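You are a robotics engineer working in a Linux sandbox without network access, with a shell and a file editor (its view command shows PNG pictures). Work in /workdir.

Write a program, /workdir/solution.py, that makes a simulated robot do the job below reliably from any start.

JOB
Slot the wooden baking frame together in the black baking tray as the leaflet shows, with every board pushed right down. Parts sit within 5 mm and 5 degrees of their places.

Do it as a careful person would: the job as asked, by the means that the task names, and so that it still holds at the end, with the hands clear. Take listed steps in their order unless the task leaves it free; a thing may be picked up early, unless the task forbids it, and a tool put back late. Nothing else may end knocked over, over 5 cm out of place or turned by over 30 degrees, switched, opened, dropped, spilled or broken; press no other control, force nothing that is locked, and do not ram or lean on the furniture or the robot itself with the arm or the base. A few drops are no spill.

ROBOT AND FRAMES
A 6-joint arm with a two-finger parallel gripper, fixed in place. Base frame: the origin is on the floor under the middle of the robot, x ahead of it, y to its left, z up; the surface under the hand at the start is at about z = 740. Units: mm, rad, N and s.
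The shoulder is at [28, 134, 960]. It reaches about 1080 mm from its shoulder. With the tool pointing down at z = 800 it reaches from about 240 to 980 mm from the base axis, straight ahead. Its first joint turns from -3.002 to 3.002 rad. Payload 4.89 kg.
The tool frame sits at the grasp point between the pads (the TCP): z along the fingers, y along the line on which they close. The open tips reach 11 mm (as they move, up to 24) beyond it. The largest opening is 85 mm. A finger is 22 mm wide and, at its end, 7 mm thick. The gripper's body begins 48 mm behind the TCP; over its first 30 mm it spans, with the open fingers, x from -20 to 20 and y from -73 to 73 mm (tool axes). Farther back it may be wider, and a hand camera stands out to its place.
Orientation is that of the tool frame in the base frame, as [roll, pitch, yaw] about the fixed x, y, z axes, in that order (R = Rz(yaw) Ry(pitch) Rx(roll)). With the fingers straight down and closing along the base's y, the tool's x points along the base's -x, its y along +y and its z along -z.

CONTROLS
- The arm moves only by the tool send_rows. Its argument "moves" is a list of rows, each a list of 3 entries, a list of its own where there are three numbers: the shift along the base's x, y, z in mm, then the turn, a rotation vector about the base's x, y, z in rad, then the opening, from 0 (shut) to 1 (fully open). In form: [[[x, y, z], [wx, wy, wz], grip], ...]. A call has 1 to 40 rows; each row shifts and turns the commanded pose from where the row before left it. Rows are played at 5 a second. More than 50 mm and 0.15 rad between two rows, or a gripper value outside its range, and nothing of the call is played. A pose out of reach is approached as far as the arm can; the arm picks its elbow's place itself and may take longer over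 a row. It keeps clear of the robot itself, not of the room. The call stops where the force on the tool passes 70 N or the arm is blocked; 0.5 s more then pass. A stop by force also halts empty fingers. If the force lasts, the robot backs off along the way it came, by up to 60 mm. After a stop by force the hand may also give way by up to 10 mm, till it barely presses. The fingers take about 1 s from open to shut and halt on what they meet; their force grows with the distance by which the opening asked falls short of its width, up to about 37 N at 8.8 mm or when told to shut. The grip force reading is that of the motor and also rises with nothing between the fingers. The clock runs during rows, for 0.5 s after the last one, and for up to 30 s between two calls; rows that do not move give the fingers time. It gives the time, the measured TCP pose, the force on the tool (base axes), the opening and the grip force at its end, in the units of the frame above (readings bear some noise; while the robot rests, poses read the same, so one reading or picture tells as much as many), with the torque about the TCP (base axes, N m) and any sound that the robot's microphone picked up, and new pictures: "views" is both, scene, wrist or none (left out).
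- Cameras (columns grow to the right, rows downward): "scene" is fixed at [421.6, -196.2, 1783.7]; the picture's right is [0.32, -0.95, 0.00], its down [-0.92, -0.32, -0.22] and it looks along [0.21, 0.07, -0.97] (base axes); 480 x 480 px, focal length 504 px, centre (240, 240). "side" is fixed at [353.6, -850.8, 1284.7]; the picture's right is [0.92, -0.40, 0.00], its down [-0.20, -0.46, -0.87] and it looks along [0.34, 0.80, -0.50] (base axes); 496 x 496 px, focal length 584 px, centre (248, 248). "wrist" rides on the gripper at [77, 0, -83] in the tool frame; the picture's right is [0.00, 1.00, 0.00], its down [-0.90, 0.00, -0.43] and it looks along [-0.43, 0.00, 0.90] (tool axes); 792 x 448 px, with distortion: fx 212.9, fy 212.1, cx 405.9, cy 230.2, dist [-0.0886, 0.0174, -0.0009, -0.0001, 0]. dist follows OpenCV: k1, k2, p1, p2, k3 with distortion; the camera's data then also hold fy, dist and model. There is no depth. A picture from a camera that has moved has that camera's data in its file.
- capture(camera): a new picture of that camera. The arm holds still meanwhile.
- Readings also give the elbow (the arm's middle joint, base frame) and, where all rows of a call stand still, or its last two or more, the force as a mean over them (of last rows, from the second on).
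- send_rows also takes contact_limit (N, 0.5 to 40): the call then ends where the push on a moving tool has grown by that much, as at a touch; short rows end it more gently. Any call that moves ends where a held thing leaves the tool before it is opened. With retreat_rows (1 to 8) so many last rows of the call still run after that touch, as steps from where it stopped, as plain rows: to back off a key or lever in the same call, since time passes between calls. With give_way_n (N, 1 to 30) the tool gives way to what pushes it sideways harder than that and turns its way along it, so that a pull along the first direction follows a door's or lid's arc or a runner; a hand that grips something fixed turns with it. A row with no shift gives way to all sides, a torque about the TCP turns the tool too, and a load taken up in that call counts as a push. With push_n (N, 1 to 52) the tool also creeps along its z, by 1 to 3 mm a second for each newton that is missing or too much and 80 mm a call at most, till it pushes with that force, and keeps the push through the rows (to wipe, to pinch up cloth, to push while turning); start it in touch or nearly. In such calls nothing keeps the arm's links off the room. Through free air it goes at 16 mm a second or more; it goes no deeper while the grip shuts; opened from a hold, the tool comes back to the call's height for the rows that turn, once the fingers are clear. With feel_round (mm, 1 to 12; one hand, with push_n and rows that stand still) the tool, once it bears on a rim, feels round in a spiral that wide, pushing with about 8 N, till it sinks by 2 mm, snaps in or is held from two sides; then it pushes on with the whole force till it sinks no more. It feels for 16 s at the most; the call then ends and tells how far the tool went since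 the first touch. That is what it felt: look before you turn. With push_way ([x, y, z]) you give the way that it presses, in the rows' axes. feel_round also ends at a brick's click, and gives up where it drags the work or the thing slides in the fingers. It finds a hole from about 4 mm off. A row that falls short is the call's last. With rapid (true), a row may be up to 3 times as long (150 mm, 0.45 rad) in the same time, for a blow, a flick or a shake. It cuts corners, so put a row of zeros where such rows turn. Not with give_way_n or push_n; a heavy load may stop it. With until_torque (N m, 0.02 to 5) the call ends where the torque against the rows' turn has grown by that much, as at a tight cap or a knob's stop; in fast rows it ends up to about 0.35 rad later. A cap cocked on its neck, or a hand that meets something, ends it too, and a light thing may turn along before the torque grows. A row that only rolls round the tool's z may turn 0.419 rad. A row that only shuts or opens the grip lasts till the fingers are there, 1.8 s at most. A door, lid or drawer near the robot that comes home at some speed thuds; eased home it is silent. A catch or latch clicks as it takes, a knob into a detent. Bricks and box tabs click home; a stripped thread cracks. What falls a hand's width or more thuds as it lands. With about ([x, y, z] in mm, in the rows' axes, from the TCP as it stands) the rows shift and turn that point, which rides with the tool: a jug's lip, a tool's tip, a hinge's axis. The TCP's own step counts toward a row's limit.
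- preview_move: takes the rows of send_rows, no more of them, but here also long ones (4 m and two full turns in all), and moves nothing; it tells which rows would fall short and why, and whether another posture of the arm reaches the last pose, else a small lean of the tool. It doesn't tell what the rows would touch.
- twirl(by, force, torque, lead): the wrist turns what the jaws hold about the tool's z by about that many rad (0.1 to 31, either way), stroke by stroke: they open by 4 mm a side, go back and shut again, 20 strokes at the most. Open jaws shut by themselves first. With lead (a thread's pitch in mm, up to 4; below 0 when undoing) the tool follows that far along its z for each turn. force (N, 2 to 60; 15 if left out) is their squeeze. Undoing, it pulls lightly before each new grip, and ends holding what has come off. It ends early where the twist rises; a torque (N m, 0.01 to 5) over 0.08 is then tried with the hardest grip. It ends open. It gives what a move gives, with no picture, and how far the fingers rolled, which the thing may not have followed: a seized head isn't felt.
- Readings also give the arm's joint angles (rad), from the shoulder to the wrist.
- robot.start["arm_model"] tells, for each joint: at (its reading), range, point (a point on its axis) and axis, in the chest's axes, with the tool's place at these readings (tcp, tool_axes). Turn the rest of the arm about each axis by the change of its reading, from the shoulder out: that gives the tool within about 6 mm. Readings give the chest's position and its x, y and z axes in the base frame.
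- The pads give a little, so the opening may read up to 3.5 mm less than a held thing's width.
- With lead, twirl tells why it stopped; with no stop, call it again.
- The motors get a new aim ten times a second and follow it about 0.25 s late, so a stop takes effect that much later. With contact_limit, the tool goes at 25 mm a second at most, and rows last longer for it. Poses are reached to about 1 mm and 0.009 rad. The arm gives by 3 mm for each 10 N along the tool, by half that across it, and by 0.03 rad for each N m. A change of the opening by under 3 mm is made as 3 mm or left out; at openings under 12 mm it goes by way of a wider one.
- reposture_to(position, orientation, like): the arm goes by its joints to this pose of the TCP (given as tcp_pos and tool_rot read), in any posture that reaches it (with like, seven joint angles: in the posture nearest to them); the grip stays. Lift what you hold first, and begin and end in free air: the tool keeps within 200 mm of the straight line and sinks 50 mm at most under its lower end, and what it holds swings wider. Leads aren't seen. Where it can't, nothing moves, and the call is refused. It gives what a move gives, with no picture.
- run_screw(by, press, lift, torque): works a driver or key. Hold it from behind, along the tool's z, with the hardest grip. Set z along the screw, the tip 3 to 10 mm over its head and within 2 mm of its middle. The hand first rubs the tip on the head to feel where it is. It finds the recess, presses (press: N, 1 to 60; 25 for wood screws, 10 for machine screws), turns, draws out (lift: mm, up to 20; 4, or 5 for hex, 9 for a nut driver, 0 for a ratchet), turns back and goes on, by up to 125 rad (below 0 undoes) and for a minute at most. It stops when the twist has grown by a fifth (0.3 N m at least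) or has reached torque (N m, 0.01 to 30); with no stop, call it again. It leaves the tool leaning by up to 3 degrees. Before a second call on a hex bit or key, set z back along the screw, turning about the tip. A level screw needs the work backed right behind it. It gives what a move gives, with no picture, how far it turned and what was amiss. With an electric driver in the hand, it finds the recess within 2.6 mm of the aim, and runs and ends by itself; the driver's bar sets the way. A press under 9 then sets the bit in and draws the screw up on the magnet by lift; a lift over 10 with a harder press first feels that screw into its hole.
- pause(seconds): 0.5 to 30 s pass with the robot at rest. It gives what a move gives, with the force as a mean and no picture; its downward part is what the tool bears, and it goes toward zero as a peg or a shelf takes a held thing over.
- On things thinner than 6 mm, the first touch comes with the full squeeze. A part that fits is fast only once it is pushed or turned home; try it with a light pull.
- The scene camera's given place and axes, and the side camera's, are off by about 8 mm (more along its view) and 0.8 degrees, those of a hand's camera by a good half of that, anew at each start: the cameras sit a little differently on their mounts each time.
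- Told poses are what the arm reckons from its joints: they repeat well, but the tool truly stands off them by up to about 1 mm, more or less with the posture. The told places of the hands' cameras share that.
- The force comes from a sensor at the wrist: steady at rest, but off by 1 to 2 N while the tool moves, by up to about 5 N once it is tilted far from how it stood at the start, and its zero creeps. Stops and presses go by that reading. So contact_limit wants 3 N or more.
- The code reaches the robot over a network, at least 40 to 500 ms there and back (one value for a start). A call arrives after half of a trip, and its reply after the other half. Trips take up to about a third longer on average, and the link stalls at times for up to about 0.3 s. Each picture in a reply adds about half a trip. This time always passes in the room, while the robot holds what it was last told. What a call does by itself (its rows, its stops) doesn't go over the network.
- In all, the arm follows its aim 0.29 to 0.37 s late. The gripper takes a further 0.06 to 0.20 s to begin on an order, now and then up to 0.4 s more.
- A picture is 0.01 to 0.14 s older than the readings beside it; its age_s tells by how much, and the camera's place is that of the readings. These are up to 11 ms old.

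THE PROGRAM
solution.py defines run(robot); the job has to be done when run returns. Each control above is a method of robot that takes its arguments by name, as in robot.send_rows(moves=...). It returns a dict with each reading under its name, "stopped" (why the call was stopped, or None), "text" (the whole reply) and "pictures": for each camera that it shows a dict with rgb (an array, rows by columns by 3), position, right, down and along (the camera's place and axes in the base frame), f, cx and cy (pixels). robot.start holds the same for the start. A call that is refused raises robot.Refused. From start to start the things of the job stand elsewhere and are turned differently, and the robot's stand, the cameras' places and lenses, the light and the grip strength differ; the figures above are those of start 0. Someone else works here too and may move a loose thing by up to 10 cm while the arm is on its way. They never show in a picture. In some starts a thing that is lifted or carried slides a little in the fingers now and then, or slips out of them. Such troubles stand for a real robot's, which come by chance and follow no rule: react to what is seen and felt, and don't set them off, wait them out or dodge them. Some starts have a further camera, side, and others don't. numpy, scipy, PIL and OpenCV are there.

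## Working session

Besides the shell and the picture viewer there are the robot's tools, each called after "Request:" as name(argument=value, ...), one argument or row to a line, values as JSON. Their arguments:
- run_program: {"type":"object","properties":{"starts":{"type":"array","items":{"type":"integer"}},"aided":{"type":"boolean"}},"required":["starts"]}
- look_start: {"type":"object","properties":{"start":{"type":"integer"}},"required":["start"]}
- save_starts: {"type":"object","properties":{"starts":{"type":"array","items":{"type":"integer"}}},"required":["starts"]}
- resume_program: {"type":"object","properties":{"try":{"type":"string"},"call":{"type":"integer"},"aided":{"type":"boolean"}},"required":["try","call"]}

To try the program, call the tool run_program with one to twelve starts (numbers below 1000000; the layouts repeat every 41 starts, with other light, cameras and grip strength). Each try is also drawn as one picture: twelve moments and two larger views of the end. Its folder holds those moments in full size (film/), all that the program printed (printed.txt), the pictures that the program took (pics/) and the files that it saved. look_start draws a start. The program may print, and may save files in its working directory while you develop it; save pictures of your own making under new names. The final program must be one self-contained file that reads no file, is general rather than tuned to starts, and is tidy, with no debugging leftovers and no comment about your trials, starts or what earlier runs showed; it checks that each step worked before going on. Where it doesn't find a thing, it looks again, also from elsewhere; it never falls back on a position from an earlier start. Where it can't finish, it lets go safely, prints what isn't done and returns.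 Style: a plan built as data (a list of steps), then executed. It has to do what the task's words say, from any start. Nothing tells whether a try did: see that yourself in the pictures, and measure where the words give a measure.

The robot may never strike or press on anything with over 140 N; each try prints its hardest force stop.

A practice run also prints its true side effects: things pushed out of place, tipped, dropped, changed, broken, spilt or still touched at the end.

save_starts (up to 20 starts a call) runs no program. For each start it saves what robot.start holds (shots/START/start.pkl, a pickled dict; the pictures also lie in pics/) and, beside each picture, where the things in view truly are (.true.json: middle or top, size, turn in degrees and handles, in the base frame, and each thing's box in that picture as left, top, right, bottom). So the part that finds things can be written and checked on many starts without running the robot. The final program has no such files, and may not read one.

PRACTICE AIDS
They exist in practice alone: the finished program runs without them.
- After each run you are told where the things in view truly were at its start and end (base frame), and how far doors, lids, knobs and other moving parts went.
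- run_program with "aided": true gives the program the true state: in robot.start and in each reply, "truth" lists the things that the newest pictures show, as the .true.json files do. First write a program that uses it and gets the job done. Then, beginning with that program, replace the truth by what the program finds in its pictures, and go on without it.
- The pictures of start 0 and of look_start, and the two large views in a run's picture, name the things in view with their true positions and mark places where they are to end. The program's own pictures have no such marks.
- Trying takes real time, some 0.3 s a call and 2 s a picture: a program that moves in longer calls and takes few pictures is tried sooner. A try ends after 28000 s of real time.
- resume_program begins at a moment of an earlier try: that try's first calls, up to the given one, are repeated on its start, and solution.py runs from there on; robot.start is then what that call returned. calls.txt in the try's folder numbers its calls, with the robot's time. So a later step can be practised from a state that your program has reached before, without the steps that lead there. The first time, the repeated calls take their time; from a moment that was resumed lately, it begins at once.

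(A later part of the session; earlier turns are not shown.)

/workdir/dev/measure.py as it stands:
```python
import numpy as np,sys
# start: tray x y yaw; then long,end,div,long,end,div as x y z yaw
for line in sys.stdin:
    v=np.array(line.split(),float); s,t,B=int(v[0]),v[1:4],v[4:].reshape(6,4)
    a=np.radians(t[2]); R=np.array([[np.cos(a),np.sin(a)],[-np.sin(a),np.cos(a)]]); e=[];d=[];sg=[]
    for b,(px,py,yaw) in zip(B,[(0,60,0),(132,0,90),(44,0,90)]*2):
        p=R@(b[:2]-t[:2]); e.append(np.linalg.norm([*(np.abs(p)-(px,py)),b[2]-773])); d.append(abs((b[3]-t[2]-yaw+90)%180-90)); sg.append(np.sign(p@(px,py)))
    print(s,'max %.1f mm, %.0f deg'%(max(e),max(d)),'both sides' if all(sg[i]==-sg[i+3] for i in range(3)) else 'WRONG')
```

Request:
run_program(
  starts=[20024,20026,20027,20029,20030,20032,20033,20034,20036,20037,20039,20040],
)

```text
start 20024: the program ran to its end; ended at 555 s after 261 calls; force stops 0; side effects: none; picture: runs/048_start20024/film.png
truly, at the start (base frame, mm): black baking tray middle [760.0, -97.0, 748.0], turned -97.0 degrees; long board middle [785.0, 267.0, 775.0], turned 4.0 degrees; end board middle [731.0, -458.0, 775.0], turned -81.0 degrees; thin divider middle [668.0, -467.0, 775.0], turned -81.0 degrees; long board middle [790.0, 203.0, 775.0], turned 4.0 degrees; end board middle [858.0, -438.0, 775.0], turned -81.0 degrees; thin divider middle [795.0, -448.0, 775.0], turned -81.0 degrees
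truly, at the end (base frame, mm): black baking tray middle [760.0, -97.0, 748.0], turned -97.0 degrees; long board middle [700.0, -91.0, 773.0], turned 83.0 degrees; end board middle [745.0, -229.0, 773.0], turned -7.0 degrees; thin divider middle [755.0, -141.0, 773.0], turned -6.0 degrees; long board middle [820.0, -104.0, 773.0], turned -97.0 degrees; end board middle [775.0, 34.0, 773.0], turned -7.0 degrees; thin divider middle [765.0, -54.0, 773.0], turned -7.0 degrees; baking frame leaflet middle [1150.0, -133.0, 873.0], turned -93.0 degrees; drying stand middle [787.0, 241.0, 751.0], turned 4.0 degrees; drying stand middle [762.0, -453.0, 751.0], turned -82.0 degrees
stand the second long board in the tray: the long board has slipped out of the fingers
stand the second long board in the tray: the long board has slipped out of the fingers
stand the second long board in the tray: the fingers met something above the long board
stand the second long board in the tray: the long board has slipped out of the fingers
The frame stands in the tray, with every board right down.

start 20026: the program ran to its end; ended at 429 s after 200 calls; force stops 0; side effects: none; picture: runs/048_start20026/film.png
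truly, at the start (base frame, mm): black baking tray middle [725.0, -48.0, 748.0], turned -105.0 degrees; long board middle [857.0, 284.0, 775.0], turned -1.0 degrees; end board middle [759.0, -389.0, 775.0], turned -70.0 degrees; thin divider middle [699.0, -411.0, 775.0], turned -70.0 degrees; long board middle [855.0, 220.0, 775.0], turned -1.0 degrees; end board middle [879.0, -346.0, 775.0], turned -70.0 degrees; thin divider middle [819.0, -368.0, 775.0], turned -70.0 degrees
truly, at the end (base frame, mm): black baking tray middle [725.0, -48.0, 748.0], turned -105.0 degrees; long board middle [667.0, -34.0, 773.0], turned 75.0 degrees; end board middle [691.0, -176.0, 773.0], turned -15.0 degrees; thin divider middle [714.0, -92.0, 773.0], turned -15.0 degrees; long board middle [783.0, -64.0, 773.0], turned 75.0 degrees; end board middle [760.0, 79.0, 773.0], turned -15.0 degrees; thin divider middle [737.0, -6.0, 773.0], turned -15.0 degrees; baking frame leaflet middle [1096.0, -81.0, 873.0], turned -85.0 degrees; drying stand middle [789.0, -379.0, 751.0], turned -70.0 degrees; drying stand middle [856.0, 252.0, 751.0], turned -1.0 degrees
slot in the first end board: the end board has slipped out of the fingers
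The frame stands in the tray, with every board right down.

start 20027: the program ran to its end; ended at 298 s after 152 calls; force stops 0; side effects: none; picture: runs/048_start20027/film.png
truly, at the start (base frame, mm): black baking tray middle [771.0, -35.0, 748.0], turned 13.0 degrees; long board middle [807.0, 317.0, 775.0], turned -22.0 degrees; end board middle [703.0, -338.0, 775.0], turned -74.0 degrees; thin divider middle [641.0, -355.0, 775.0], turned -74.0 degrees; long board middle [783.0, 258.0, 775.0], turned -22.0 degrees; end board middle [826.0, -303.0, 775.0], turned -74.0 degrees; thin divider middle [764.0, -320.0, 775.0], turned -74.0 degrees; drying stand middle [734.0, -329.0, 751.0], turned -74.0 degrees
truly, at the end (base frame, mm): black baking tray middle [771.0, -35.0, 748.0], turned 13.0 degrees; long board middle [757.0, 24.0, 773.0], turned 14.0 degrees; end board middle [643.0, -66.0, 773.0], turned -77.0 degrees; thin divider middle [728.0, -45.0, 773.0], turned -76.0 degrees; long board middle [785.0, -93.0, 773.0], turned 14.0 degrees; end board middle [899.0, -4.0, 773.0], turned -76.0 degrees; thin divider middle [814.0, -25.0, 773.0], turned -76.0 degrees; drying stand middle [795.0, 288.0, 751.0], turned -22.0 degrees; baking frame leaflet middle [1114.0, -49.0, 873.0], turned -88.0 degrees; drying stand middle [734.0, -329.0, 751.0], turned -74.0 degrees
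The frame stands in the tray, with every board right down.

start 20029: the program ran to its end; ended at 323 s after 153 calls; force stops 0; side effects: none; picture: runs/048_start20029/film.png
truly, at the start (base frame, mm): black baking tray middle [780.0, -238.0, 748.0], turned -177.0 degrees; long board middle [871.0, 92.0, 775.0], turned 2.0 degrees; end board middle [700.0, -489.0, 775.0], turned -76.0 degrees; thin divider middle [638.0, -505.0, 775.0], turned -76.0 degrees; long board middle [874.0, 28.0, 775.0], turned 2.0 degrees; end board middle [824.0, -458.0, 775.0], turned -76.0 degrees; thin divider middle [762.0, -474.0, 775.0], turned -76.0 degrees
truly, at the end (base frame, mm): black baking tray middle [780.0, -238.0, 748.0], turned -177.0 degrees; long board middle [777.0, -177.0, 773.0], turned 4.0 degrees; end board middle [649.0, -245.0, 773.0], turned -86.0 degrees; thin divider middle [737.0, -240.0, 773.0], turned -86.0 degrees; long board middle [785.0, -297.0, 773.0], turned 4.0 degrees; end board middle [912.0, -230.0, 773.0], turned -86.0 degrees; thin divider middle [824.0, -234.0, 773.0], turned -86.0 degrees; drying stand middle [873.0, 60.0, 751.0], turned 2.0 degrees; drying stand middle [732.0, -481.0, 751.0], turned -76.0 degrees; baking frame leaflet middle [1126.0, -229.0, 873.0], turned -87.0 degrees
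The frame stands in the tray, with every board right down.

start 20030: the program ran to its end; ended at 386 s after 162 calls; force stops 0; side effects: none; picture: runs/048_start20030/film.png
truly, at the start (base frame, mm): black baking tray middle [704.0, -97.0, 748.0], turned 137.0 degrees; long board middle [780.0, 248.0, 775.0], turned -9.0 degrees; end board middle [723.0, -423.0, 775.0], turned -115.0 degrees; thin divider middle [665.0, -396.0, 775.0], turned -115.0 degrees; long board middle [770.0, 185.0, 775.0], turned -9.0 degrees; end board middle [839.0, -478.0, 775.0], turned -115.0 degrees; thin divider middle [781.0, -451.0, 775.0], turned -115.0 degrees; drying stand middle [775.0, 216.0, 751.0], turned -9.0 degrees
truly, at the end (base frame, mm): black baking tray middle [705.0, -97.0, 748.0], turned 137.0 degrees; long board middle [663.0, -140.0, 773.0], turned -43.0 degrees; end board middle [801.0, -186.0, 773.0], turned -133.0 degrees; thin divider middle [736.0, -126.0, 773.0], turned -133.0 degrees; long board middle [745.0, -53.0, 773.0], turned -43.0 degrees; end board middle [608.0, -7.0, 773.0], turned -133.0 degrees; thin divider middle [672.0, -67.0, 773.0], turned -133.0 degrees; baking frame leaflet middle [1044.0, -139.0, 873.0], turned -97.0 degrees; drying stand middle [775.0, 216.0, 751.0], turned -9.0 degrees; drying stand middle [751.0, -436.0, 751.0], turned -115.0 degrees
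The frame stands in the tray, with every board right down.

start 20032: the program ran to its end; ended at 352 s after 158 calls; force stops 0; side effects: none; picture: runs/048_start20032/film.png
truly, at the start (base frame, mm): black baking tray middle [732.0, -134.0, 748.0], turned 126.0 degrees; long board middle [802.0, 219.0, 775.0], turned -1.0 degrees; end board middle [739.0, -451.0, 775.0], turned -106.0 degrees; thin divider middle [678.0, -434.0, 775.0], turned -106.0 degrees; long board middle [801.0, 155.0, 775.0], turned -1.0 degrees; end board middle [862.0, -486.0, 775.0], turned -106.0 degrees; thin divider middle [801.0, -469.0, 775.0], turned -106.0 degrees
truly, at the end (base frame, mm): black baking tray middle [733.0, -134.0, 748.0], turned 126.0 degrees; long board middle [684.0, -170.0, 773.0], turned -54.0 degrees; end board middle [811.0, -242.0, 773.0], turned -144.0 degrees; thin divider middle [758.0, -171.0, 773.0], turned -144.0 degrees; long board middle [781.0, -100.0, 773.0], turned -54.0 degrees; end board middle [655.0, -28.0, 773.0], turned -144.0 degrees; thin divider middle [707.0, -100.0, 773.0], turned -144.0 degrees; baking frame leaflet middle [1058.0, -91.0, 873.0], turned -91.0 degrees; drying stand middle [802.0, 187.0, 751.0], turned -1.0 degrees; drying stand middle [769.0, -461.0, 751.0], turned -106.0 degrees
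The frame stands in the tray, with every board right down.

start 20033: the program ran to its end; ended at 356 s after 169 calls; force stops 0; side effects: none; picture: runs/048_start20033/film.png
truly, at the start (base frame, mm): black baking tray middle [813.0, -88.0, 748.0], turned 160.0 degrees; long board middle [794.0, 206.0, 775.0], turned -9.0 degrees; end board middle [794.0, -480.0, 775.0], turned -68.0 degrees; thin divider middle [735.0, -504.0, 775.0], turned -68.0 degrees; long board middle [784.0, 143.0, 775.0], turned -9.0 degrees; end board middle [912.0, -432.0, 775.0], turned -68.0 degrees; thin divider middle [853.0, -456.0, 775.0], turned -68.0 degrees
truly, at the end (base frame, mm): black baking tray middle [813.0, -88.0, 748.0], turned 160.0 degrees; long board middle [794.0, -145.0, 773.0], turned -20.0 degrees; end board middle [938.0, -133.0, 773.0], turned 70.0 degrees; thin divider middle [856.0, -103.0, 773.0], turned 70.0 degrees; long board middle [834.0, -32.0, 773.0], turned -20.0 degrees; end board middle [689.0, -44.0, 773.0], turned 70.0 degrees; thin divider middle [772.0, -73.0, 773.0], turned 70.0 degrees; drying stand middle [789.0, 175.0, 751.0], turned -9.0 degrees; baking frame leaflet middle [1160.0, -230.0, 873.0], turned -85.0 degrees
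The frame stands in the tray, with every board right down.

start 20034: the program ran to its end; ended at 350 s after 160 calls; force stops 0; side effects: none; picture: runs/048_start20034/film.png
truly, at the start (base frame, mm): black baking tray middle [663.0, -192.0, 748.0], turned -93.0 degrees; long board middle [684.0, 165.0, 775.0], turned 7.0 degrees; end board middle [553.0, -537.0, 775.0], turned -61.0 degrees; thin divider middle [497.0, -568.0, 775.0], turned -61.0 degrees; long board middle [692.0, 102.0, 775.0], turned 7.0 degrees; end board middle [666.0, -476.0, 775.0], turned -61.0 degrees; thin divider middle [609.0, -507.0, 775.0], turned -61.0 degrees
truly, at the end (base frame, mm): black baking tray middle [663.0, -192.0, 748.0], turned -93.0 degrees; long board middle [603.0, -190.0, 773.0], turned 87.0 degrees; end board middle [657.0, -324.0, 773.0], turned -3.0 degrees; thin divider middle [661.0, -237.0, 773.0], turned -2.0 degrees; long board middle [723.0, -195.0, 773.0], turned 87.0 degrees; end board middle [669.0, -61.0, 773.0], turned -3.0 degrees; thin divider middle [666.0, -149.0, 773.0], turned -3.0 degrees; baking frame leaflet middle [906.0, -308.0, 873.0], turned -97.0 degrees; drying stand middle [688.0, 133.0, 751.0], turned 7.0 degrees; drying stand middle [581.0, -522.0, 751.0], turned -61.0 degrees
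The frame stands in the tray, with every board right down.

start 20036: the program ran to its end; ended at 325 s after 161 calls; force stops 0; side effects: none; picture: runs/048_start20036/film.png
truly, at the start (base frame, mm): black baking tray middle [678.0, -194.0, 748.0], turned -35.0 degrees; long board middle [641.0, 154.0, 775.0], turned -15.0 degrees; end board middle [755.0, -504.0, 775.0], turned -96.0 degrees; thin divider middle [691.0, -497.0, 775.0], turned -96.0 degrees; long board middle [625.0, 92.0, 775.0], turned -15.0 degrees; end board middle [882.0, -516.0, 775.0], turned -96.0 degrees; thin divider middle [819.0, -510.0, 775.0], turned -96.0 degrees; drying stand middle [633.0, 123.0, 751.0], turned -15.0 degrees; baking frame leaflet middle [1005.0, -115.0, 873.0], turned -93.0 degrees
truly, at the end (base frame, mm): black baking tray middle [678.0, -194.0, 748.0], turned -35.0 degrees; long board middle [643.0, -242.0, 773.0], turned -35.0 degrees; end board middle [785.0, -270.0, 773.0], turned -126.0 degrees; thin divider middle [714.0, -219.0, 773.0], turned -126.0 degrees; long board middle [713.0, -145.0, 773.0], turned -35.0 degrees; end board middle [570.0, -117.0, 773.0], turned -126.0 degrees; thin divider middle [642.0, -168.0, 773.0], turned -126.0 degrees; baking frame leaflet middle [1005.0, -115.0, 873.0], turned -93.0 degrees; drying stand middle [633.0, 123.0, 751.0], turned -15.0 degrees; drying stand middle [785.0, -508.0, 751.0], turned -96.0 degrees
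The frame stands in the tray, with every board right down.

start 20037: the program ran to its end; ended at 360 s after 160 calls; force stops 0; side effects: none; picture: runs/048_start20037/film.png
truly, at the start (base frame, mm): black baking tray middle [705.0, -223.0, 748.0], turned -98.0 degrees; long board middle [728.0, 84.0, 775.0], turned -6.0 degrees; end board middle [643.0, -520.0, 775.0], turned -91.0 degrees; thin divider middle [579.0, -519.0, 775.0], turned -91.0 degrees; long board middle [721.0, 21.0, 775.0], turned -6.0 degrees; end board middle [771.0, -521.0, 775.0], turned -91.0 degrees; thin divider middle [707.0, -520.0, 775.0], turned -91.0 degrees
truly, at the end (base frame, mm): black baking tray middle [705.0, -223.0, 748.0], turned -98.0 degrees; long board middle [646.0, -216.0, 773.0], turned 82.0 degrees; end board middle [687.0, -355.0, 773.0], turned -8.0 degrees; thin divider middle [700.0, -268.0, 773.0], turned -8.0 degrees; long board middle [765.0, -232.0, 773.0], turned 82.0 degrees; end board middle [724.0, -93.0, 773.0], turned -8.0 degrees; thin divider middle [711.0, -180.0, 773.0], turned -8.0 degrees; baking frame leaflet middle [1050.0, -217.0, 873.0], turned -81.0 degrees; drying stand middle [725.0, 52.0, 751.0], turned -6.0 degrees; drying stand middle [675.0, -520.0, 751.0], turned -91.0 degrees
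The frame stands in the tray, with every board right down.

start 20039: the program ran to its end; ended at 564 s after 249 calls; force stops 0; side effects: none; picture: runs/048_start20039/film.png
truly, at the start (base frame, mm): black baking tray middle [698.0, -135.0, 748.0], turned -66.0 degrees; long board middle [659.0, 191.0, 775.0], turned -11.0 degrees; end board middle [658.0, -489.0, 775.0], turned -122.0 degrees; thin divider middle [604.0, -455.0, 775.0], turned -122.0 degrees; long board middle [646.0, 129.0, 775.0], turned -11.0 degrees; end board middle [766.0, -558.0, 775.0], turned -122.0 degrees; thin divider middle [712.0, -523.0, 775.0], turned -122.0 degrees; drying stand middle [653.0, 160.0, 751.0], turned -11.0 degrees
truly, at the end (base frame, mm): black baking tray middle [698.0, -135.0, 748.0], turned -66.0 degrees; long board middle [753.0, -110.0, 773.0], turned 114.0 degrees; end board middle [752.0, -255.0, 773.0], turned -155.0 degrees; thin divider middle [716.0, -175.0, 773.0], turned -156.0 degrees; long board middle [643.0, -159.0, 773.0], turned -66.0 degrees; end board middle [644.0, -14.0, 773.0], turned -156.0 degrees; thin divider middle [680.0, -94.0, 773.0], turned -156.0 degrees; baking frame leaflet middle [1004.0, -248.0, 873.0], turned -87.0 degrees; drying stand middle [649.0, 161.0, 751.0], turned -6.0 degrees; drying stand middle [685.0, -506.0, 751.0], turned -122.0 degrees
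stand the first long board in the tray: the long board has slipped out of the fingers
slot in the first divider: the thin divider has slipped out of the fingers
The frame stands in the tray, with every board right down.

start 20040: the program ran to its end; ended at 332 s after 159 calls; force stops 0; side effects: none; picture: runs/048_start20040/film.png
truly, at the start (base frame, mm): black baking tray middle [671.0, -170.0, 748.0], turned 58.0 degrees; long board middle [656.0, 161.0, 775.0], turned 10.0 degrees; end board middle [713.0, -549.0, 775.0], turned -93.0 degrees; thin divider middle [649.0, -546.0, 775.0], turned -93.0 degrees; long board middle [667.0, 98.0, 775.0], turned 10.0 degrees; end board middle [840.0, -555.0, 775.0], turned -93.0 degrees; thin divider middle [776.0, -552.0, 775.0], turned -93.0 degrees
truly, at the end (base frame, mm): black baking tray middle [671.0, -170.0, 748.0], turned 58.0 degrees; long board middle [621.0, -137.0, 773.0], turned 58.0 degrees; end board middle [603.0, -283.0, 773.0], turned -33.0 degrees; thin divider middle [648.0, -207.0, 773.0], turned -33.0 degrees; long board middle [722.0, -202.0, 773.0], turned 59.0 degrees; end board middle [740.0, -57.0, 773.0], turned -33.0 degrees; thin divider middle [695.0, -133.0, 773.0], turned -33.0 degrees; baking frame leaflet middle [958.0, -167.0, 873.0], turned -89.0 degrees; drying stand middle [661.0, 130.0, 751.0], turned 10.0 degrees; drying stand middle [743.0, -550.0, 751.0], turned -93.0 degrees
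The frame stands in the tray, with every board right down.
```

```bash
cd /workdir; python3 dev/measure.py <<'E'
20024 760 -97 -97 700 -91 773 83 745 -229 773 -7 755 -141 773 -6 820 -104 773 -97 775 34 773 -7 765 -54 773 -7
20026 725 -48 -105 667 -34 773 75 691 -176 773 -15 714 -92 773 -15 783 -64 773 75 760 79 773 -15 737 -6 773 -15
20027 771 -35 13 757 24 773 14 643 -66 773 -77 728 -45 773 -76 785 -93 773 14 899 -4 773 -76 814 -25 773 -76
20029 780 -238 -177 777 -177 773 4 649 -245 773 -86 737 -240 773 -86 785 -297 773 4 912 -230 773 -86 824 -234 773 -86
20030 705 -97 137 663 -140 773 -43 801 -186 773 -133 736 -126 773 -133 745 -53 773 -43 608 -7 773 -133 672 -67 773 -133
20032 733 -134 126 684 -170 773 -54 811 -242 773 -144 758 -171 773 -144 781 -100 773 -54 655 -28 773 -144 707 -100 773 -144
20033 813 -88 160 794 -145 773 -20 938 -133 773 70 856 -103 773 70 834 -32 773 -20 689 -44 773 70 772 -73 773 70
20034 663 -192 -93 603 -190 773 87 657 -324 773 -3 661 -237 773 -2 723 -195 773 87 669 -61 773 -3 666 -149 773 -3
20036 678 -194 -35 643 -242 773 -35 785 -270 773 -126 714 -219 773 -126 713 -145 773 -35 570 -117 773 -126 642 -168 773 -126
20037 705 -223 -98 646 -216 773 82 687 -355 773 -8 700 -268 773 -8 765 -232 773 82 724 -93 773 -8 711 -180 773 -8
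20039 698 -135 -66 753 -110 773 114 752 -255 773 -155 716 -175 773 -156 643 -159 773 -66 644 -14 773 -156 680 -94 773 -156
20040 671 -170 58 621 -137 773 58 603 -283 773 -33 648 -207 773 -33 722 -202 773 59 740 -57 773 -33 695 -133 773 -33
E
```

```text
20024 max 1.5 mm, 1 deg both sides
20026 max 1.5 mm, 0 deg both sides
20027 max 1.4 mm, 1 deg both sides
20029 max 2.1 mm, 1 deg both sides
20030 max 1.6 mm, 0 deg both sides
20032 max 1.6 mm, 0 deg both sides
20033 max 1.7 mm, 0 deg both sides
20034 max 1.2 mm, 1 deg both sides
20036 max 1.3 mm, 1 deg both sides
20037 max 1.8 mm, 0 deg both sides
20039 max 0.8 mm, 1 deg both sides
20040 max 2.2 mm, 1 deg both sides
```

View /workdir/runs/048_start20024/film.png

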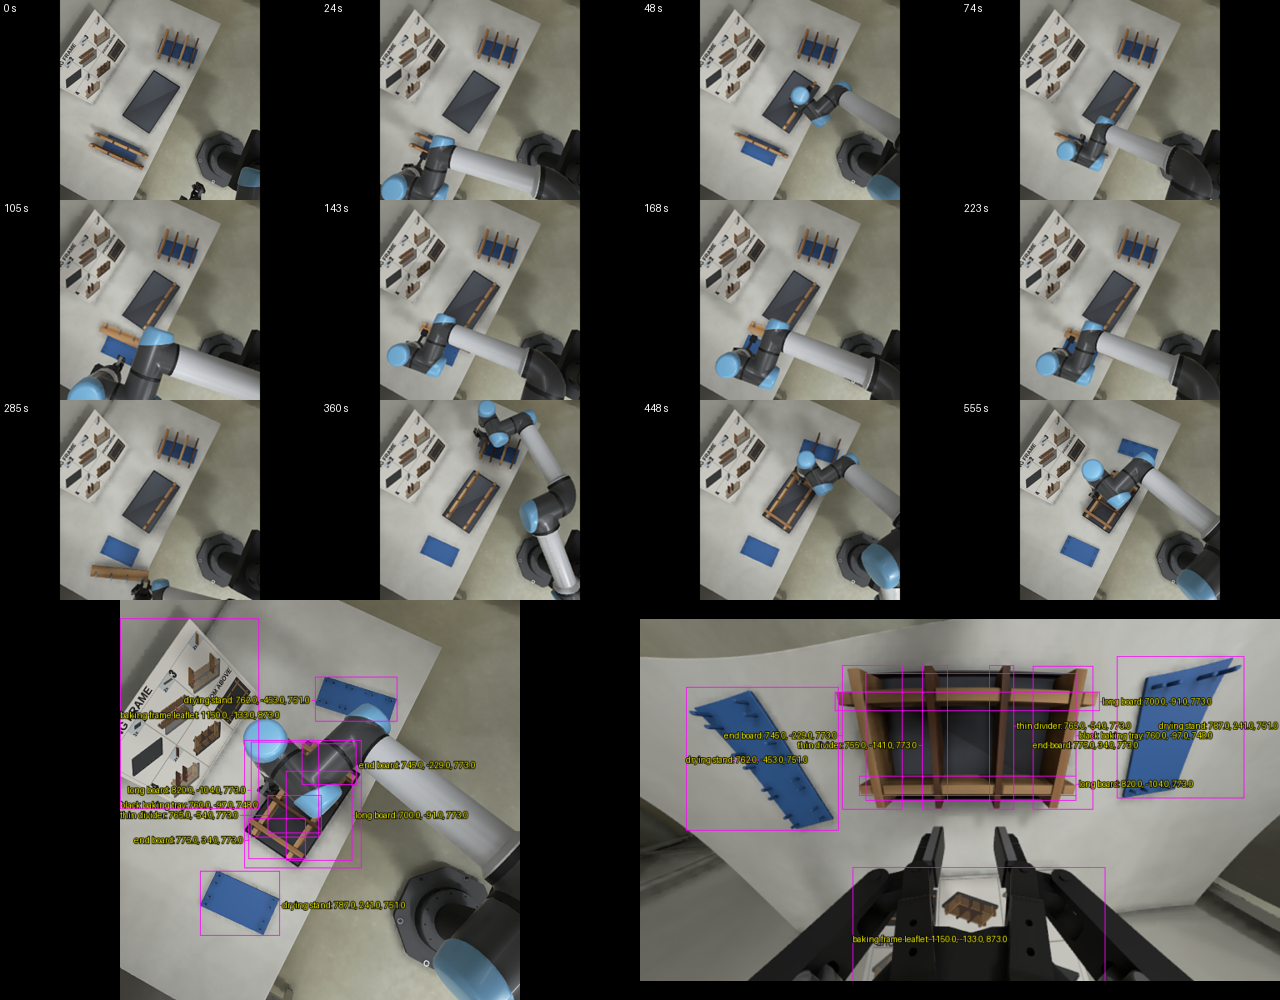

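Request:
run_program(
  starts=[20041,20043,20044,20046,20047,30015,30016,30022,30024,30029,30042,30052],
)

```text
start 20041: the program ran to its end; ended at 298 s after 150 calls; force stops 0; side effects: none; picture: runs/049_start20041/film.png
truly, at the start (base frame, mm): black baking tray middle [712.0, -9.0, 748.0], turned 81.0 degrees; long board middle [719.0, 312.0, 775.0], turned 8.0 degrees; end board middle [687.0, -403.0, 775.0], turned -75.0 degrees; thin divider middle [626.0, -420.0, 775.0], turned -75.0 degrees; long board middle [728.0, 249.0, 775.0], turned 8.0 degrees; end board middle [811.0, -369.0, 775.0], turned -75.0 degrees; thin divider middle [749.0, -386.0, 775.0], turned -75.0 degrees
truly, at the end (base frame, mm): black baking tray middle [712.0, -9.0, 748.0], turned 81.0 degrees; long board middle [652.0, 0.0, 773.0], turned 81.0 degrees; end board middle [691.0, -140.0, 773.0], turned -9.0 degrees; thin divider middle [704.0, -53.0, 773.0], turned -10.0 degrees; long board middle [771.0, -20.0, 773.0], turned 81.0 degrees; end board middle [733.0, 121.0, 773.0], turned -9.0 degrees; thin divider middle [719.0, 34.0, 773.0], turned -9.0 degrees; baking frame leaflet middle [1020.0, -79.0, 873.0], turned -87.0 degrees; drying stand middle [724.0, 280.0, 751.0], turned 8.0 degrees; drying stand middle [718.0, -394.0, 751.0], turned -75.0 degrees
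The frame stands in the tray, with every board right down.

start 20043: the program ran to its end; ended at 374 s after 166 calls; force stops 0; side effects: none; picture: runs/049_start20043/film.png
truly, at the start (base frame, mm): black baking tray middle [703.0, -209.0, 748.0], turned -78.0 degrees; long board middle [736.0, 98.0, 775.0], turned -13.0 degrees; end board middle [729.0, -543.0, 775.0], turned -107.0 degrees; thin divider middle [668.0, -524.0, 775.0], turned -107.0 degrees; long board middle [722.0, 35.0, 775.0], turned -13.0 degrees; end board middle [852.0, -579.0, 775.0], turned -107.0 degrees; thin divider middle [791.0, -561.0, 775.0], turned -107.0 degrees
truly, at the end (base frame, mm): black baking tray middle [703.0, -209.0, 748.0], turned -78.0 degrees; long board middle [644.0, -222.0, 773.0], turned -78.0 degrees; end board middle [730.0, -339.0, 773.0], turned -168.0 degrees; thin divider middle [712.0, -252.0, 773.0], turned -168.0 degrees; long board middle [761.0, -197.0, 773.0], turned -78.0 degrees; end board middle [676.0, -80.0, 773.0], turned -168.0 degrees; thin divider middle [693.0, -166.0, 773.0], turned -168.0 degrees; baking frame leaflet middle [1058.0, -190.0, 873.0], turned -90.0 degrees; drying stand middle [729.0, 66.0, 751.0], turned -13.0 degrees; drying stand middle [758.0, -550.0, 751.0], turned -107.0 degrees
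slot in the second divider: the tray is not where it was
The frame stands in the tray, with every board right down.

start 20044: the program ran to its end; ended at 317 s after 158 calls; force stops 0; side effects: none; picture: runs/049_start20044/film.png
truly, at the start (base frame, mm): black baking tray middle [671.0, -77.0, 748.0], turned -110.0 degrees; long board middle [678.0, 249.0, 775.0], turned 2.0 degrees; end board middle [766.0, -388.0, 775.0], turned -102.0 degrees; thin divider middle [704.0, -375.0, 775.0], turned -102.0 degrees; long board middle [680.0, 185.0, 775.0], turned 2.0 degrees; end board middle [891.0, -416.0, 775.0], turned -102.0 degrees; thin divider middle [829.0, -402.0, 775.0], turned -102.0 degrees; drying stand middle [679.0, 217.0, 751.0], turned 2.0 degrees
truly, at the end (base frame, mm): black baking tray middle [671.0, -77.0, 748.0], turned -110.0 degrees; long board middle [615.0, -57.0, 773.0], turned 70.0 degrees; end board middle [626.0, -201.0, 773.0], turned -20.0 degrees; thin divider middle [656.0, -119.0, 773.0], turned -20.0 degrees; long board middle [728.0, -98.0, 773.0], turned 70.0 degrees; end board middle [716.0, 47.0, 773.0], turned -20.0 degrees; thin divider middle [686.0, -35.0, 773.0], turned -20.0 degrees; baking frame leaflet middle [1022.0, -87.0, 873.0], turned -85.0 degrees; drying stand middle [795.0, -395.0, 751.0], turned -103.0 degrees; drying stand middle [679.0, 217.0, 751.0], turned 2.0 degrees
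The frame stands in the tray, with every board right down.

start 20046: the program ran to its end; ended at 334 s after 161 calls; force stops 0; side effects: none; picture: runs/049_start20046/film.png
truly, at the start (base frame, mm): black baking tray middle [612.0, -187.0, 748.0], turned 97.0 degrees; long board middle [588.0, 137.0, 775.0], turned -9.0 degrees; end board middle [673.0, -516.0, 775.0], turned -100.0 degrees; thin divider middle [610.0, -505.0, 775.0], turned -100.0 degrees; long board middle [577.0, 74.0, 775.0], turned -9.0 degrees; end board middle [800.0, -537.0, 775.0], turned -100.0 degrees; thin divider middle [737.0, -527.0, 775.0], turned -100.0 degrees; drying stand middle [582.0, 105.0, 751.0], turned -9.0 degrees
truly, at the end (base frame, mm): black baking tray middle [612.0, -187.0, 748.0], turned 97.0 degrees; long board middle [552.0, -196.0, 773.0], turned -83.0 degrees; end board middle [629.0, -319.0, 773.0], turned -173.0 degrees; thin divider middle [617.0, -232.0, 773.0], turned -173.0 degrees; long board middle [671.0, -181.0, 773.0], turned -83.0 degrees; end board middle [595.0, -57.0, 773.0], turned -173.0 degrees; thin divider middle [607.0, -145.0, 773.0], turned -173.0 degrees; baking frame leaflet middle [916.0, -208.0, 873.0], turned -94.0 degrees; drying stand middle [582.0, 105.0, 751.0], turned -9.0 degrees; drying stand middle [704.0, -522.0, 751.0], turned -100.0 degrees
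The frame stands in the tray, with every board right down.

start 20047: the program ran to its end; ended at 336 s after 154 calls; force stops 0; side effects: none; picture: runs/049_start20047/film.png
truly, at the start (base frame, mm): black baking tray middle [709.0, -51.0, 748.0], turned -17.0 degrees; long board middle [756.0, 251.0, 775.0], turned 17.0 degrees; end board middle [659.0, -441.0, 775.0], turned -85.0 degrees; thin divider middle [595.0, -446.0, 775.0], turned -85.0 degrees; long board middle [774.0, 190.0, 775.0], turned 17.0 degrees; end board middle [787.0, -431.0, 775.0], turned -85.0 degrees; thin divider middle [723.0, -436.0, 775.0], turned -85.0 degrees
truly, at the end (base frame, mm): black baking tray middle [709.0, -51.0, 748.0], turned -17.0 degrees; long board middle [691.0, -108.0, 773.0], turned -17.0 degrees; end board middle [834.0, -90.0, 773.0], turned -107.0 degrees; thin divider middle [751.0, -64.0, 773.0], turned -107.0 degrees; long board middle [726.0, 6.0, 773.0], turned -17.0 degrees; end board middle [582.0, -12.0, 773.0], turned -107.0 degrees; thin divider middle [666.0, -38.0, 773.0], turned -107.0 degrees; drying stand middle [765.0, 221.0, 751.0], turned 16.0 degrees; baking frame leaflet middle [1058.0, -153.0, 873.0], turned -91.0 degrees
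The frame stands in the tray, with every board right down.

start 30015: the program ran to its end; ended at 346 s after 159 calls; force stops 0; side effects: none; picture: runs/049_start30015/film.png
truly, at the start (base frame, mm): black baking tray middle [694.0, -210.0, 748.0], turned -123.0 degrees; long board middle [711.0, 155.0, 775.0], turned -24.0 degrees; end board middle [662.0, -544.0, 775.0], turned -104.0 degrees; thin divider middle [600.0, -528.0, 775.0], turned -104.0 degrees; long board middle [685.0, 96.0, 775.0], turned -24.0 degrees; end board middle [786.0, -575.0, 775.0], turned -104.0 degrees; thin divider middle [724.0, -559.0, 775.0], turned -104.0 degrees; drying stand middle [698.0, 125.0, 751.0], turned -24.0 degrees
truly, at the end (base frame, mm): black baking tray middle [694.0, -210.0, 748.0], turned -123.0 degrees; long board middle [645.0, -177.0, 773.0], turned 57.0 degrees; end board middle [623.0, -321.0, 773.0], turned -34.0 degrees; thin divider middle [671.0, -247.0, 773.0], turned -34.0 degrees; long board middle [744.0, -244.0, 773.0], turned 57.0 degrees; end board middle [767.0, -100.0, 773.0], turned -34.0 degrees; thin divider middle [719.0, -173.0, 773.0], turned -34.0 degrees; baking frame leaflet middle [1037.0, -298.0, 873.0], turned -96.0 degrees; drying stand middle [690.0, -551.0, 751.0], turned -104.0 degrees; drying stand middle [698.0, 125.0, 751.0], turned -24.0 degrees
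The frame stands in the tray, with every board right down.

start 30016: the program ran to its end; ended at 748 s after 297 calls; force stops 0; side effects: none; picture: runs/049_start30016/film.png
truly, at the start (base frame, mm): black baking tray middle [588.0, -51.0, 748.0], turned 90.0 degrees; long board middle [648.0, 228.0, 775.0], turned -2.0 degrees; end board middle [619.0, -451.0, 775.0], turned -100.0 degrees; thin divider middle [556.0, -440.0, 775.0], turned -100.0 degrees; long board middle [646.0, 164.0, 775.0], turned -2.0 degrees; end board middle [745.0, -472.0, 775.0], turned -100.0 degrees; thin divider middle [682.0, -462.0, 775.0], turned -100.0 degrees; drying stand middle [647.0, 196.0, 751.0], turned -2.0 degrees
truly, at the end (base frame, mm): black baking tray middle [588.0, -51.0, 748.0], turned 90.0 degrees; long board middle [529.0, -51.0, 773.0], turned -90.0 degrees; end board middle [588.0, -183.0, 773.0], turned 179.0 degrees; thin divider middle [589.0, -95.0, 773.0], turned 179.0 degrees; long board middle [649.0, -52.0, 773.0], turned -90.0 degrees; end board middle [589.0, 81.0, 773.0], turned 180.0 degrees; thin divider middle [589.0, -7.0, 773.0], turned 179.0 degrees; drying stand middle [647.0, 196.0, 751.0], turned -2.0 degrees; baking frame leaflet middle [939.0, -160.0, 873.0], turned -81.0 degrees
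slot in the first divider: the thin divider has slipped out of the fingers
slot in the first divider: the fingers met something above the thin divider
slot in the first divider: the thin divider does not stand
slot in the first divider: the thin divider does not stand
The frame stands in the tray, with every board right down.

start 30022: the program ran to its end; ended at 317 s after 159 calls; force stops 0; side effects: none; picture: runs/049_start30022/film.png
truly, at the start (base frame, mm): black baking tray middle [757.0, -53.0, 748.0], turned -99.0 degrees; long board middle [828.0, 297.0, 775.0], turned 8.0 degrees; end board middle [752.0, -405.0, 775.0], turned -75.0 degrees; thin divider middle [690.0, -421.0, 775.0], turned -75.0 degrees; long board middle [836.0, 233.0, 775.0], turned 8.0 degrees; end board middle [876.0, -372.0, 775.0], turned -75.0 degrees; thin divider middle [814.0, -388.0, 775.0], turned -75.0 degrees; drying stand middle [832.0, 265.0, 751.0], turned 8.0 degrees
truly, at the end (base frame, mm): black baking tray middle [757.0, -53.0, 748.0], turned -99.0 degrees; long board middle [698.0, -44.0, 773.0], turned 81.0 degrees; end board middle [736.0, -184.0, 773.0], turned -10.0 degrees; thin divider middle [750.0, -98.0, 773.0], turned -9.0 degrees; long board middle [817.0, -63.0, 773.0], turned 81.0 degrees; end board middle [779.0, 77.0, 773.0], turned -9.0 degrees; thin divider middle [765.0, -10.0, 773.0], turned -9.0 degrees; baking frame leaflet middle [1122.0, 49.0, 873.0], turned -88.0 degrees; drying stand middle [832.0, 265.0, 751.0], turned 8.0 degrees; drying stand middle [783.0, -397.0, 751.0], turned -75.0 degrees
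The frame stands in the tray, with every board right down.

start 30024: the program ran to its end; ended at 345 s after 177 calls; force stops 0; side effects: none; picture: runs/049_start30024/film.png
truly, at the start (base frame, mm): black baking tray middle [740.0, -87.0, 748.0], turned -91.0 degrees; long board middle [721.0, 268.0, 775.0], turned 26.0 degrees; end board middle [734.0, -426.0, 775.0], turned -121.0 degrees; thin divider middle [680.0, -393.0, 775.0], turned -121.0 degrees; long board middle [749.0, 211.0, 775.0], turned 26.0 degrees; end board middle [844.0, -492.0, 775.0], turned -121.0 degrees; thin divider middle [789.0, -459.0, 775.0], turned -121.0 degrees
truly, at the end (base frame, mm): black baking tray middle [741.0, -87.0, 748.0], turned -91.0 degrees; long board middle [681.0, -86.0, 773.0], turned 89.0 degrees; end board middle [739.0, -219.0, 773.0], turned 179.0 degrees; thin divider middle [741.0, -131.0, 773.0], turned 179.0 degrees; long board middle [801.0, -88.0, 773.0], turned 89.0 degrees; end board middle [743.0, 45.0, 773.0], turned 179.0 degrees; thin divider middle [742.0, -43.0, 773.0], turned 179.0 degrees; baking frame leaflet middle [1044.0, -129.0, 873.0], turned -85.0 degrees; drying stand middle [735.0, 239.0, 751.0], turned 26.0 degrees; drying stand middle [761.0, -443.0, 751.0], turned -121.0 degrees
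stand the first long board in the tray: the long board has slipped out of the fingers
The frame stands in the tray, with every board right down.

start 30029: the program ran to its end; ended at 305 s after 155 calls; force stops 0; side effects: none; picture: runs/049_start30029/film.png
truly, at the start (base frame, mm): black baking tray middle [751.0, -120.0, 748.0], turned -143.0 degrees; long board middle [785.0, 209.0, 775.0], turned -9.0 degrees; end board middle [678.0, -445.0, 775.0], turned -104.0 degrees; thin divider middle [616.0, -429.0, 775.0], turned -104.0 degrees; long board middle [775.0, 146.0, 775.0], turned -9.0 degrees; end board middle [802.0, -476.0, 775.0], turned -104.0 degrees; thin divider middle [740.0, -460.0, 775.0], turned -104.0 degrees
truly, at the end (base frame, mm): black baking tray middle [751.0, -120.0, 748.0], turned -143.0 degrees; long board middle [714.0, -73.0, 773.0], turned 37.0 degrees; end board middle [646.0, -201.0, 773.0], turned -53.0 degrees; thin divider middle [715.0, -148.0, 773.0], turned -53.0 degrees; long board middle [787.0, -169.0, 773.0], turned 37.0 degrees; end board middle [856.0, -41.0, 773.0], turned -53.0 degrees; thin divider middle [786.0, -94.0, 773.0], turned -53.0 degrees; baking frame leaflet middle [1087.0, -61.0, 873.0], turned -85.0 degrees; drying stand middle [709.0, -453.0, 751.0], turned -104.0 degrees; drying stand middle [780.0, 178.0, 751.0], turned -9.0 degrees
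The frame stands in the tray, with every board right down.

start 30042: the program ran to its end; ended at 356 s after 159 calls; force stops 0; side effects: none; picture: runs/049_start30042/film.png
truly, at the start (base frame, mm): black baking tray middle [669.0, -83.0, 748.0], turned 159.0 degrees; long board middle [711.0, 190.0, 775.0], turned 4.0 degrees; end board middle [665.0, -376.0, 775.0], turned -92.0 degrees; thin divider middle [601.0, -373.0, 775.0], turned -92.0 degrees; long board middle [715.0, 126.0, 775.0], turned 4.0 degrees; end board middle [793.0, -382.0, 775.0], turned -92.0 degrees; thin divider middle [729.0, -379.0, 775.0], turned -92.0 degrees; drying stand middle [697.0, -378.0, 751.0], turned -92.0 degrees
truly, at the end (base frame, mm): black baking tray middle [670.0, -83.0, 748.0], turned 159.0 degrees; long board middle [649.0, -139.0, 773.0], turned -21.0 degrees; end board middle [793.0, -129.0, 773.0], turned -111.0 degrees; thin divider middle [711.0, -99.0, 773.0], turned -111.0 degrees; long board middle [691.0, -27.0, 773.0], turned -21.0 degrees; end board middle [546.0, -37.0, 773.0], turned -111.0 degrees; thin divider middle [628.0, -68.0, 773.0], turned -111.0 degrees; drying stand middle [713.0, 158.0, 751.0], turned 4.0 degrees; baking frame leaflet middle [1030.0, -52.0, 873.0], turned -90.0 degrees; drying stand middle [697.0, -378.0, 751.0], turned -92.0 degrees
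The frame stands in the tray, with every board right down.

start 30052: the program ran to its end; ended at 306 s after 155 calls; force stops 0; side effects: none; picture: runs/049_start30052/film.png
truly, at the start (base frame, mm): black baking tray middle [633.0, -229.0, 748.0], turned 169.0 degrees; long board middle [643.0, 126.0, 775.0], turned 19.0 degrees; end board middle [659.0, -502.0, 775.0], turned -104.0 degrees; thin divider middle [597.0, -487.0, 775.0], turned -104.0 degrees; long board middle [663.0, 66.0, 775.0], turned 19.0 degrees; end board middle [783.0, -532.0, 775.0], turned -104.0 degrees; thin divider middle [721.0, -517.0, 775.0], turned -104.0 degrees
truly, at the end (base frame, mm): black baking tray middle [634.0, -229.0, 748.0], turned 169.0 degrees; long board middle [646.0, -171.0, 773.0], turned -11.0 degrees; end board middle [763.0, -254.0, 773.0], turned -102.0 degrees; thin divider middle [677.0, -238.0, 773.0], turned -102.0 degrees; long board middle [621.0, -288.0, 773.0], turned -11.0 degrees; end board middle [503.0, -206.0, 773.0], turned -102.0 degrees; thin divider middle [590.0, -221.0, 773.0], turned -102.0 degrees; drying stand middle [690.0, -510.0, 751.0], turned -104.0 degrees; baking frame leaflet middle [990.0, -153.0, 873.0], turned -97.0 degrees; drying stand middle [653.0, 96.0, 751.0], turned 19.0 degrees
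The frame stands in the tray, with every board right down.
```

```bash
cd /workdir; python3 dev/measure.py <<'E'
20041 712 -9 81 652 0 773 81 691 -140 773 -9 704 -53 773 -10 771 -20 773 81 733 121 773 -9 719 34 773 -9
20043 703 -209 -78 644 -222 773 -78 730 -339 773 -168 712 -252 773 -168 761 -197 773 -78 676 -80 773 -168 693 -166 773 -168
20044 671 -77 -110 615 -57 773 70 626 -201 773 -20 656 -119 773 -20 728 -98 773 70 716 47 773 -20 686 -35 773 -20
20046 612 -187 97 552 -196 773 -83 629 -319 773 -173 617 -232 773 -173 671 -181 773 -83 595 -57 773 -173 607 -145 773 -173
20047 709 -51 -17 691 -108 773 -17 834 -90 773 -107 751 -64 773 -107 726 6 773 -17 582 -12 773 -107 666 -38 773 -107
30015 694 -210 -123 645 -177 773 57 623 -321 773 -34 671 -247 773 -34 744 -244 773 57 767 -100 773 -34 719 -173 773 -34
30016 588 -51 90 529 -51 773 -90 588 -183 773 179 589 -95 773 179 649 -52 773 -90 589 81 773 180 589 -7 773 179
30022 757 -53 -99 698 -44 773 81 736 -184 773 -10 750 -98 773 -9 817 -63 773 81 779 77 773 -9 765 -10 773 -9
30024 741 -87 -91 681 -86 773 89 739 -219 773 179 741 -131 773 179 801 -88 773 89 743 45 773 179 742 -43 773 179
30029 751 -120 -143 714 -73 773 37 646 -201 773 -53 715 -148 773 -53 787 -169 773 37 856 -41 773 -53 786 -94 773 -53
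30042 670 -83 159 649 -139 773 -21 793 -129 773 -111 711 -99 773 -111 691 -27 773 -21 546 -37 773 -111 628 -68 773 -111
30052 634 -229 169 646 -171 773 -11 763 -254 773 -102 677 -238 773 -102 621 -288 773 -11 503 -206 773 -102 590 -221 773 -102
E
cmp solution.py dev/final_v048.py && cmp solution.py runs/049_start30052/solution.py && echo same; grep -n "#" solution.py | grep -v "# ---" | sed 's/.*#/#/' | head -50; grep -n "open(\|truth\|pickle\|imwrite\|sleep" solution.py
```

```text
20041 max 1.6 mm, 1 deg both sides
20043 max 1.0 mm, 0 deg both sides
20044 max 0.8 mm, 0 deg both sides
20046 max 1.7 mm, 0 deg both sides
20047 max 1.3 mm, 0 deg both sides
30015 max 1.4 mm, 1 deg both sides
30016 max 1.4 mm, 1 deg both sides
30022 max 1.5 mm, 1 deg both sides
30024 max 0.8 mm, 0 deg both sides
30029 max 1.7 mm, 0 deg both sides
30042 max 1.5 mm, 0 deg both sides
30052 max 2.6 mm, 1 deg both sides
same
# of every board
# places, from the tray's middle
# the TCP grips this far under a board's top
# fingers down, hand camera on the side of -x
# a gripped board, in the tool frame
# How far a fit may move a thing along and about its own axes (standard deviations).
# 0 till the hand camera has measured it
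# the least step in a picture that counts as one of its edges
# a wider hold is on a board's end tooth, not on its faces
# from a grip back to where the open tips clear the board
# a carried board clears the standing ones
# the hand camera sees most of the table
# from the first joint's axis, fingers down
# so far from its end a finger is thin enough for a slot
# in the board's frame
# the least x of the parts
# their greatest y
# the y beyond which other furniture may stand
# reaches for the fit of a thing whose place is known roughly
# the least score of a board in the frame that counts as seen
# so high over its seat a board clears the tray's rim
# a cross board no higher than this is well into the slots
# and one that is felt to be no higher than this is right down
# after so many failed looks a board is set aside and taken afresh
# along the tray, for one try after another at a board that sticks
# boards still to be put in, as last seen; the freshest first
# place -> board in the tray
# board in the hand, with its pose in the tool frame
# how far the stand has been drawn from its place
# how often the next board has stuck
# how often a look has failed since it was picked up
# tool poses at which the fingers got no hold
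# or its ends would be out of the picture
# lightly first, since a firm press drags the frame in the tray
```

View /workdir/runs/049_start30016/film.png

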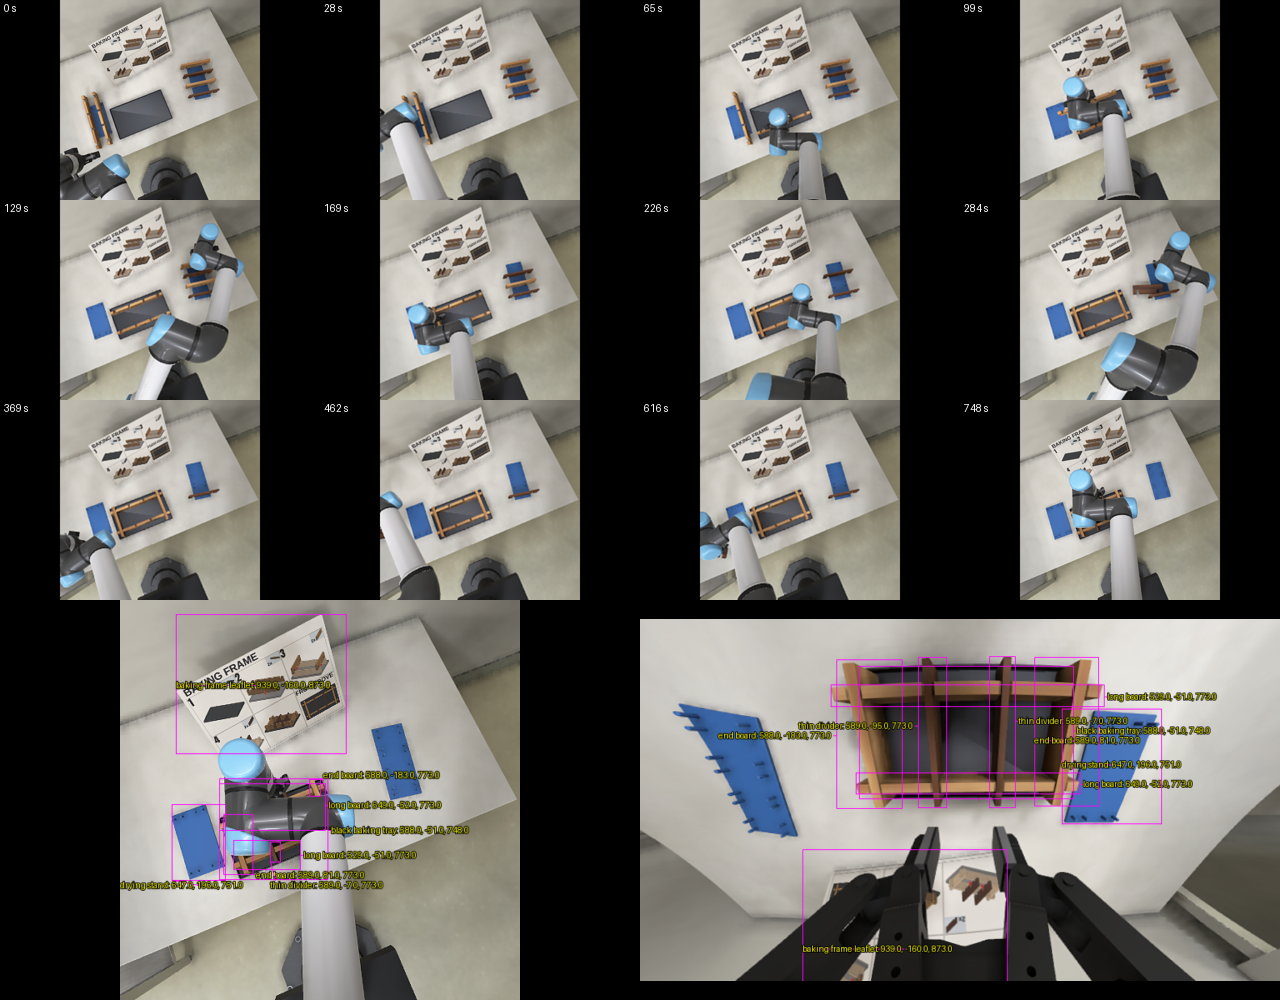

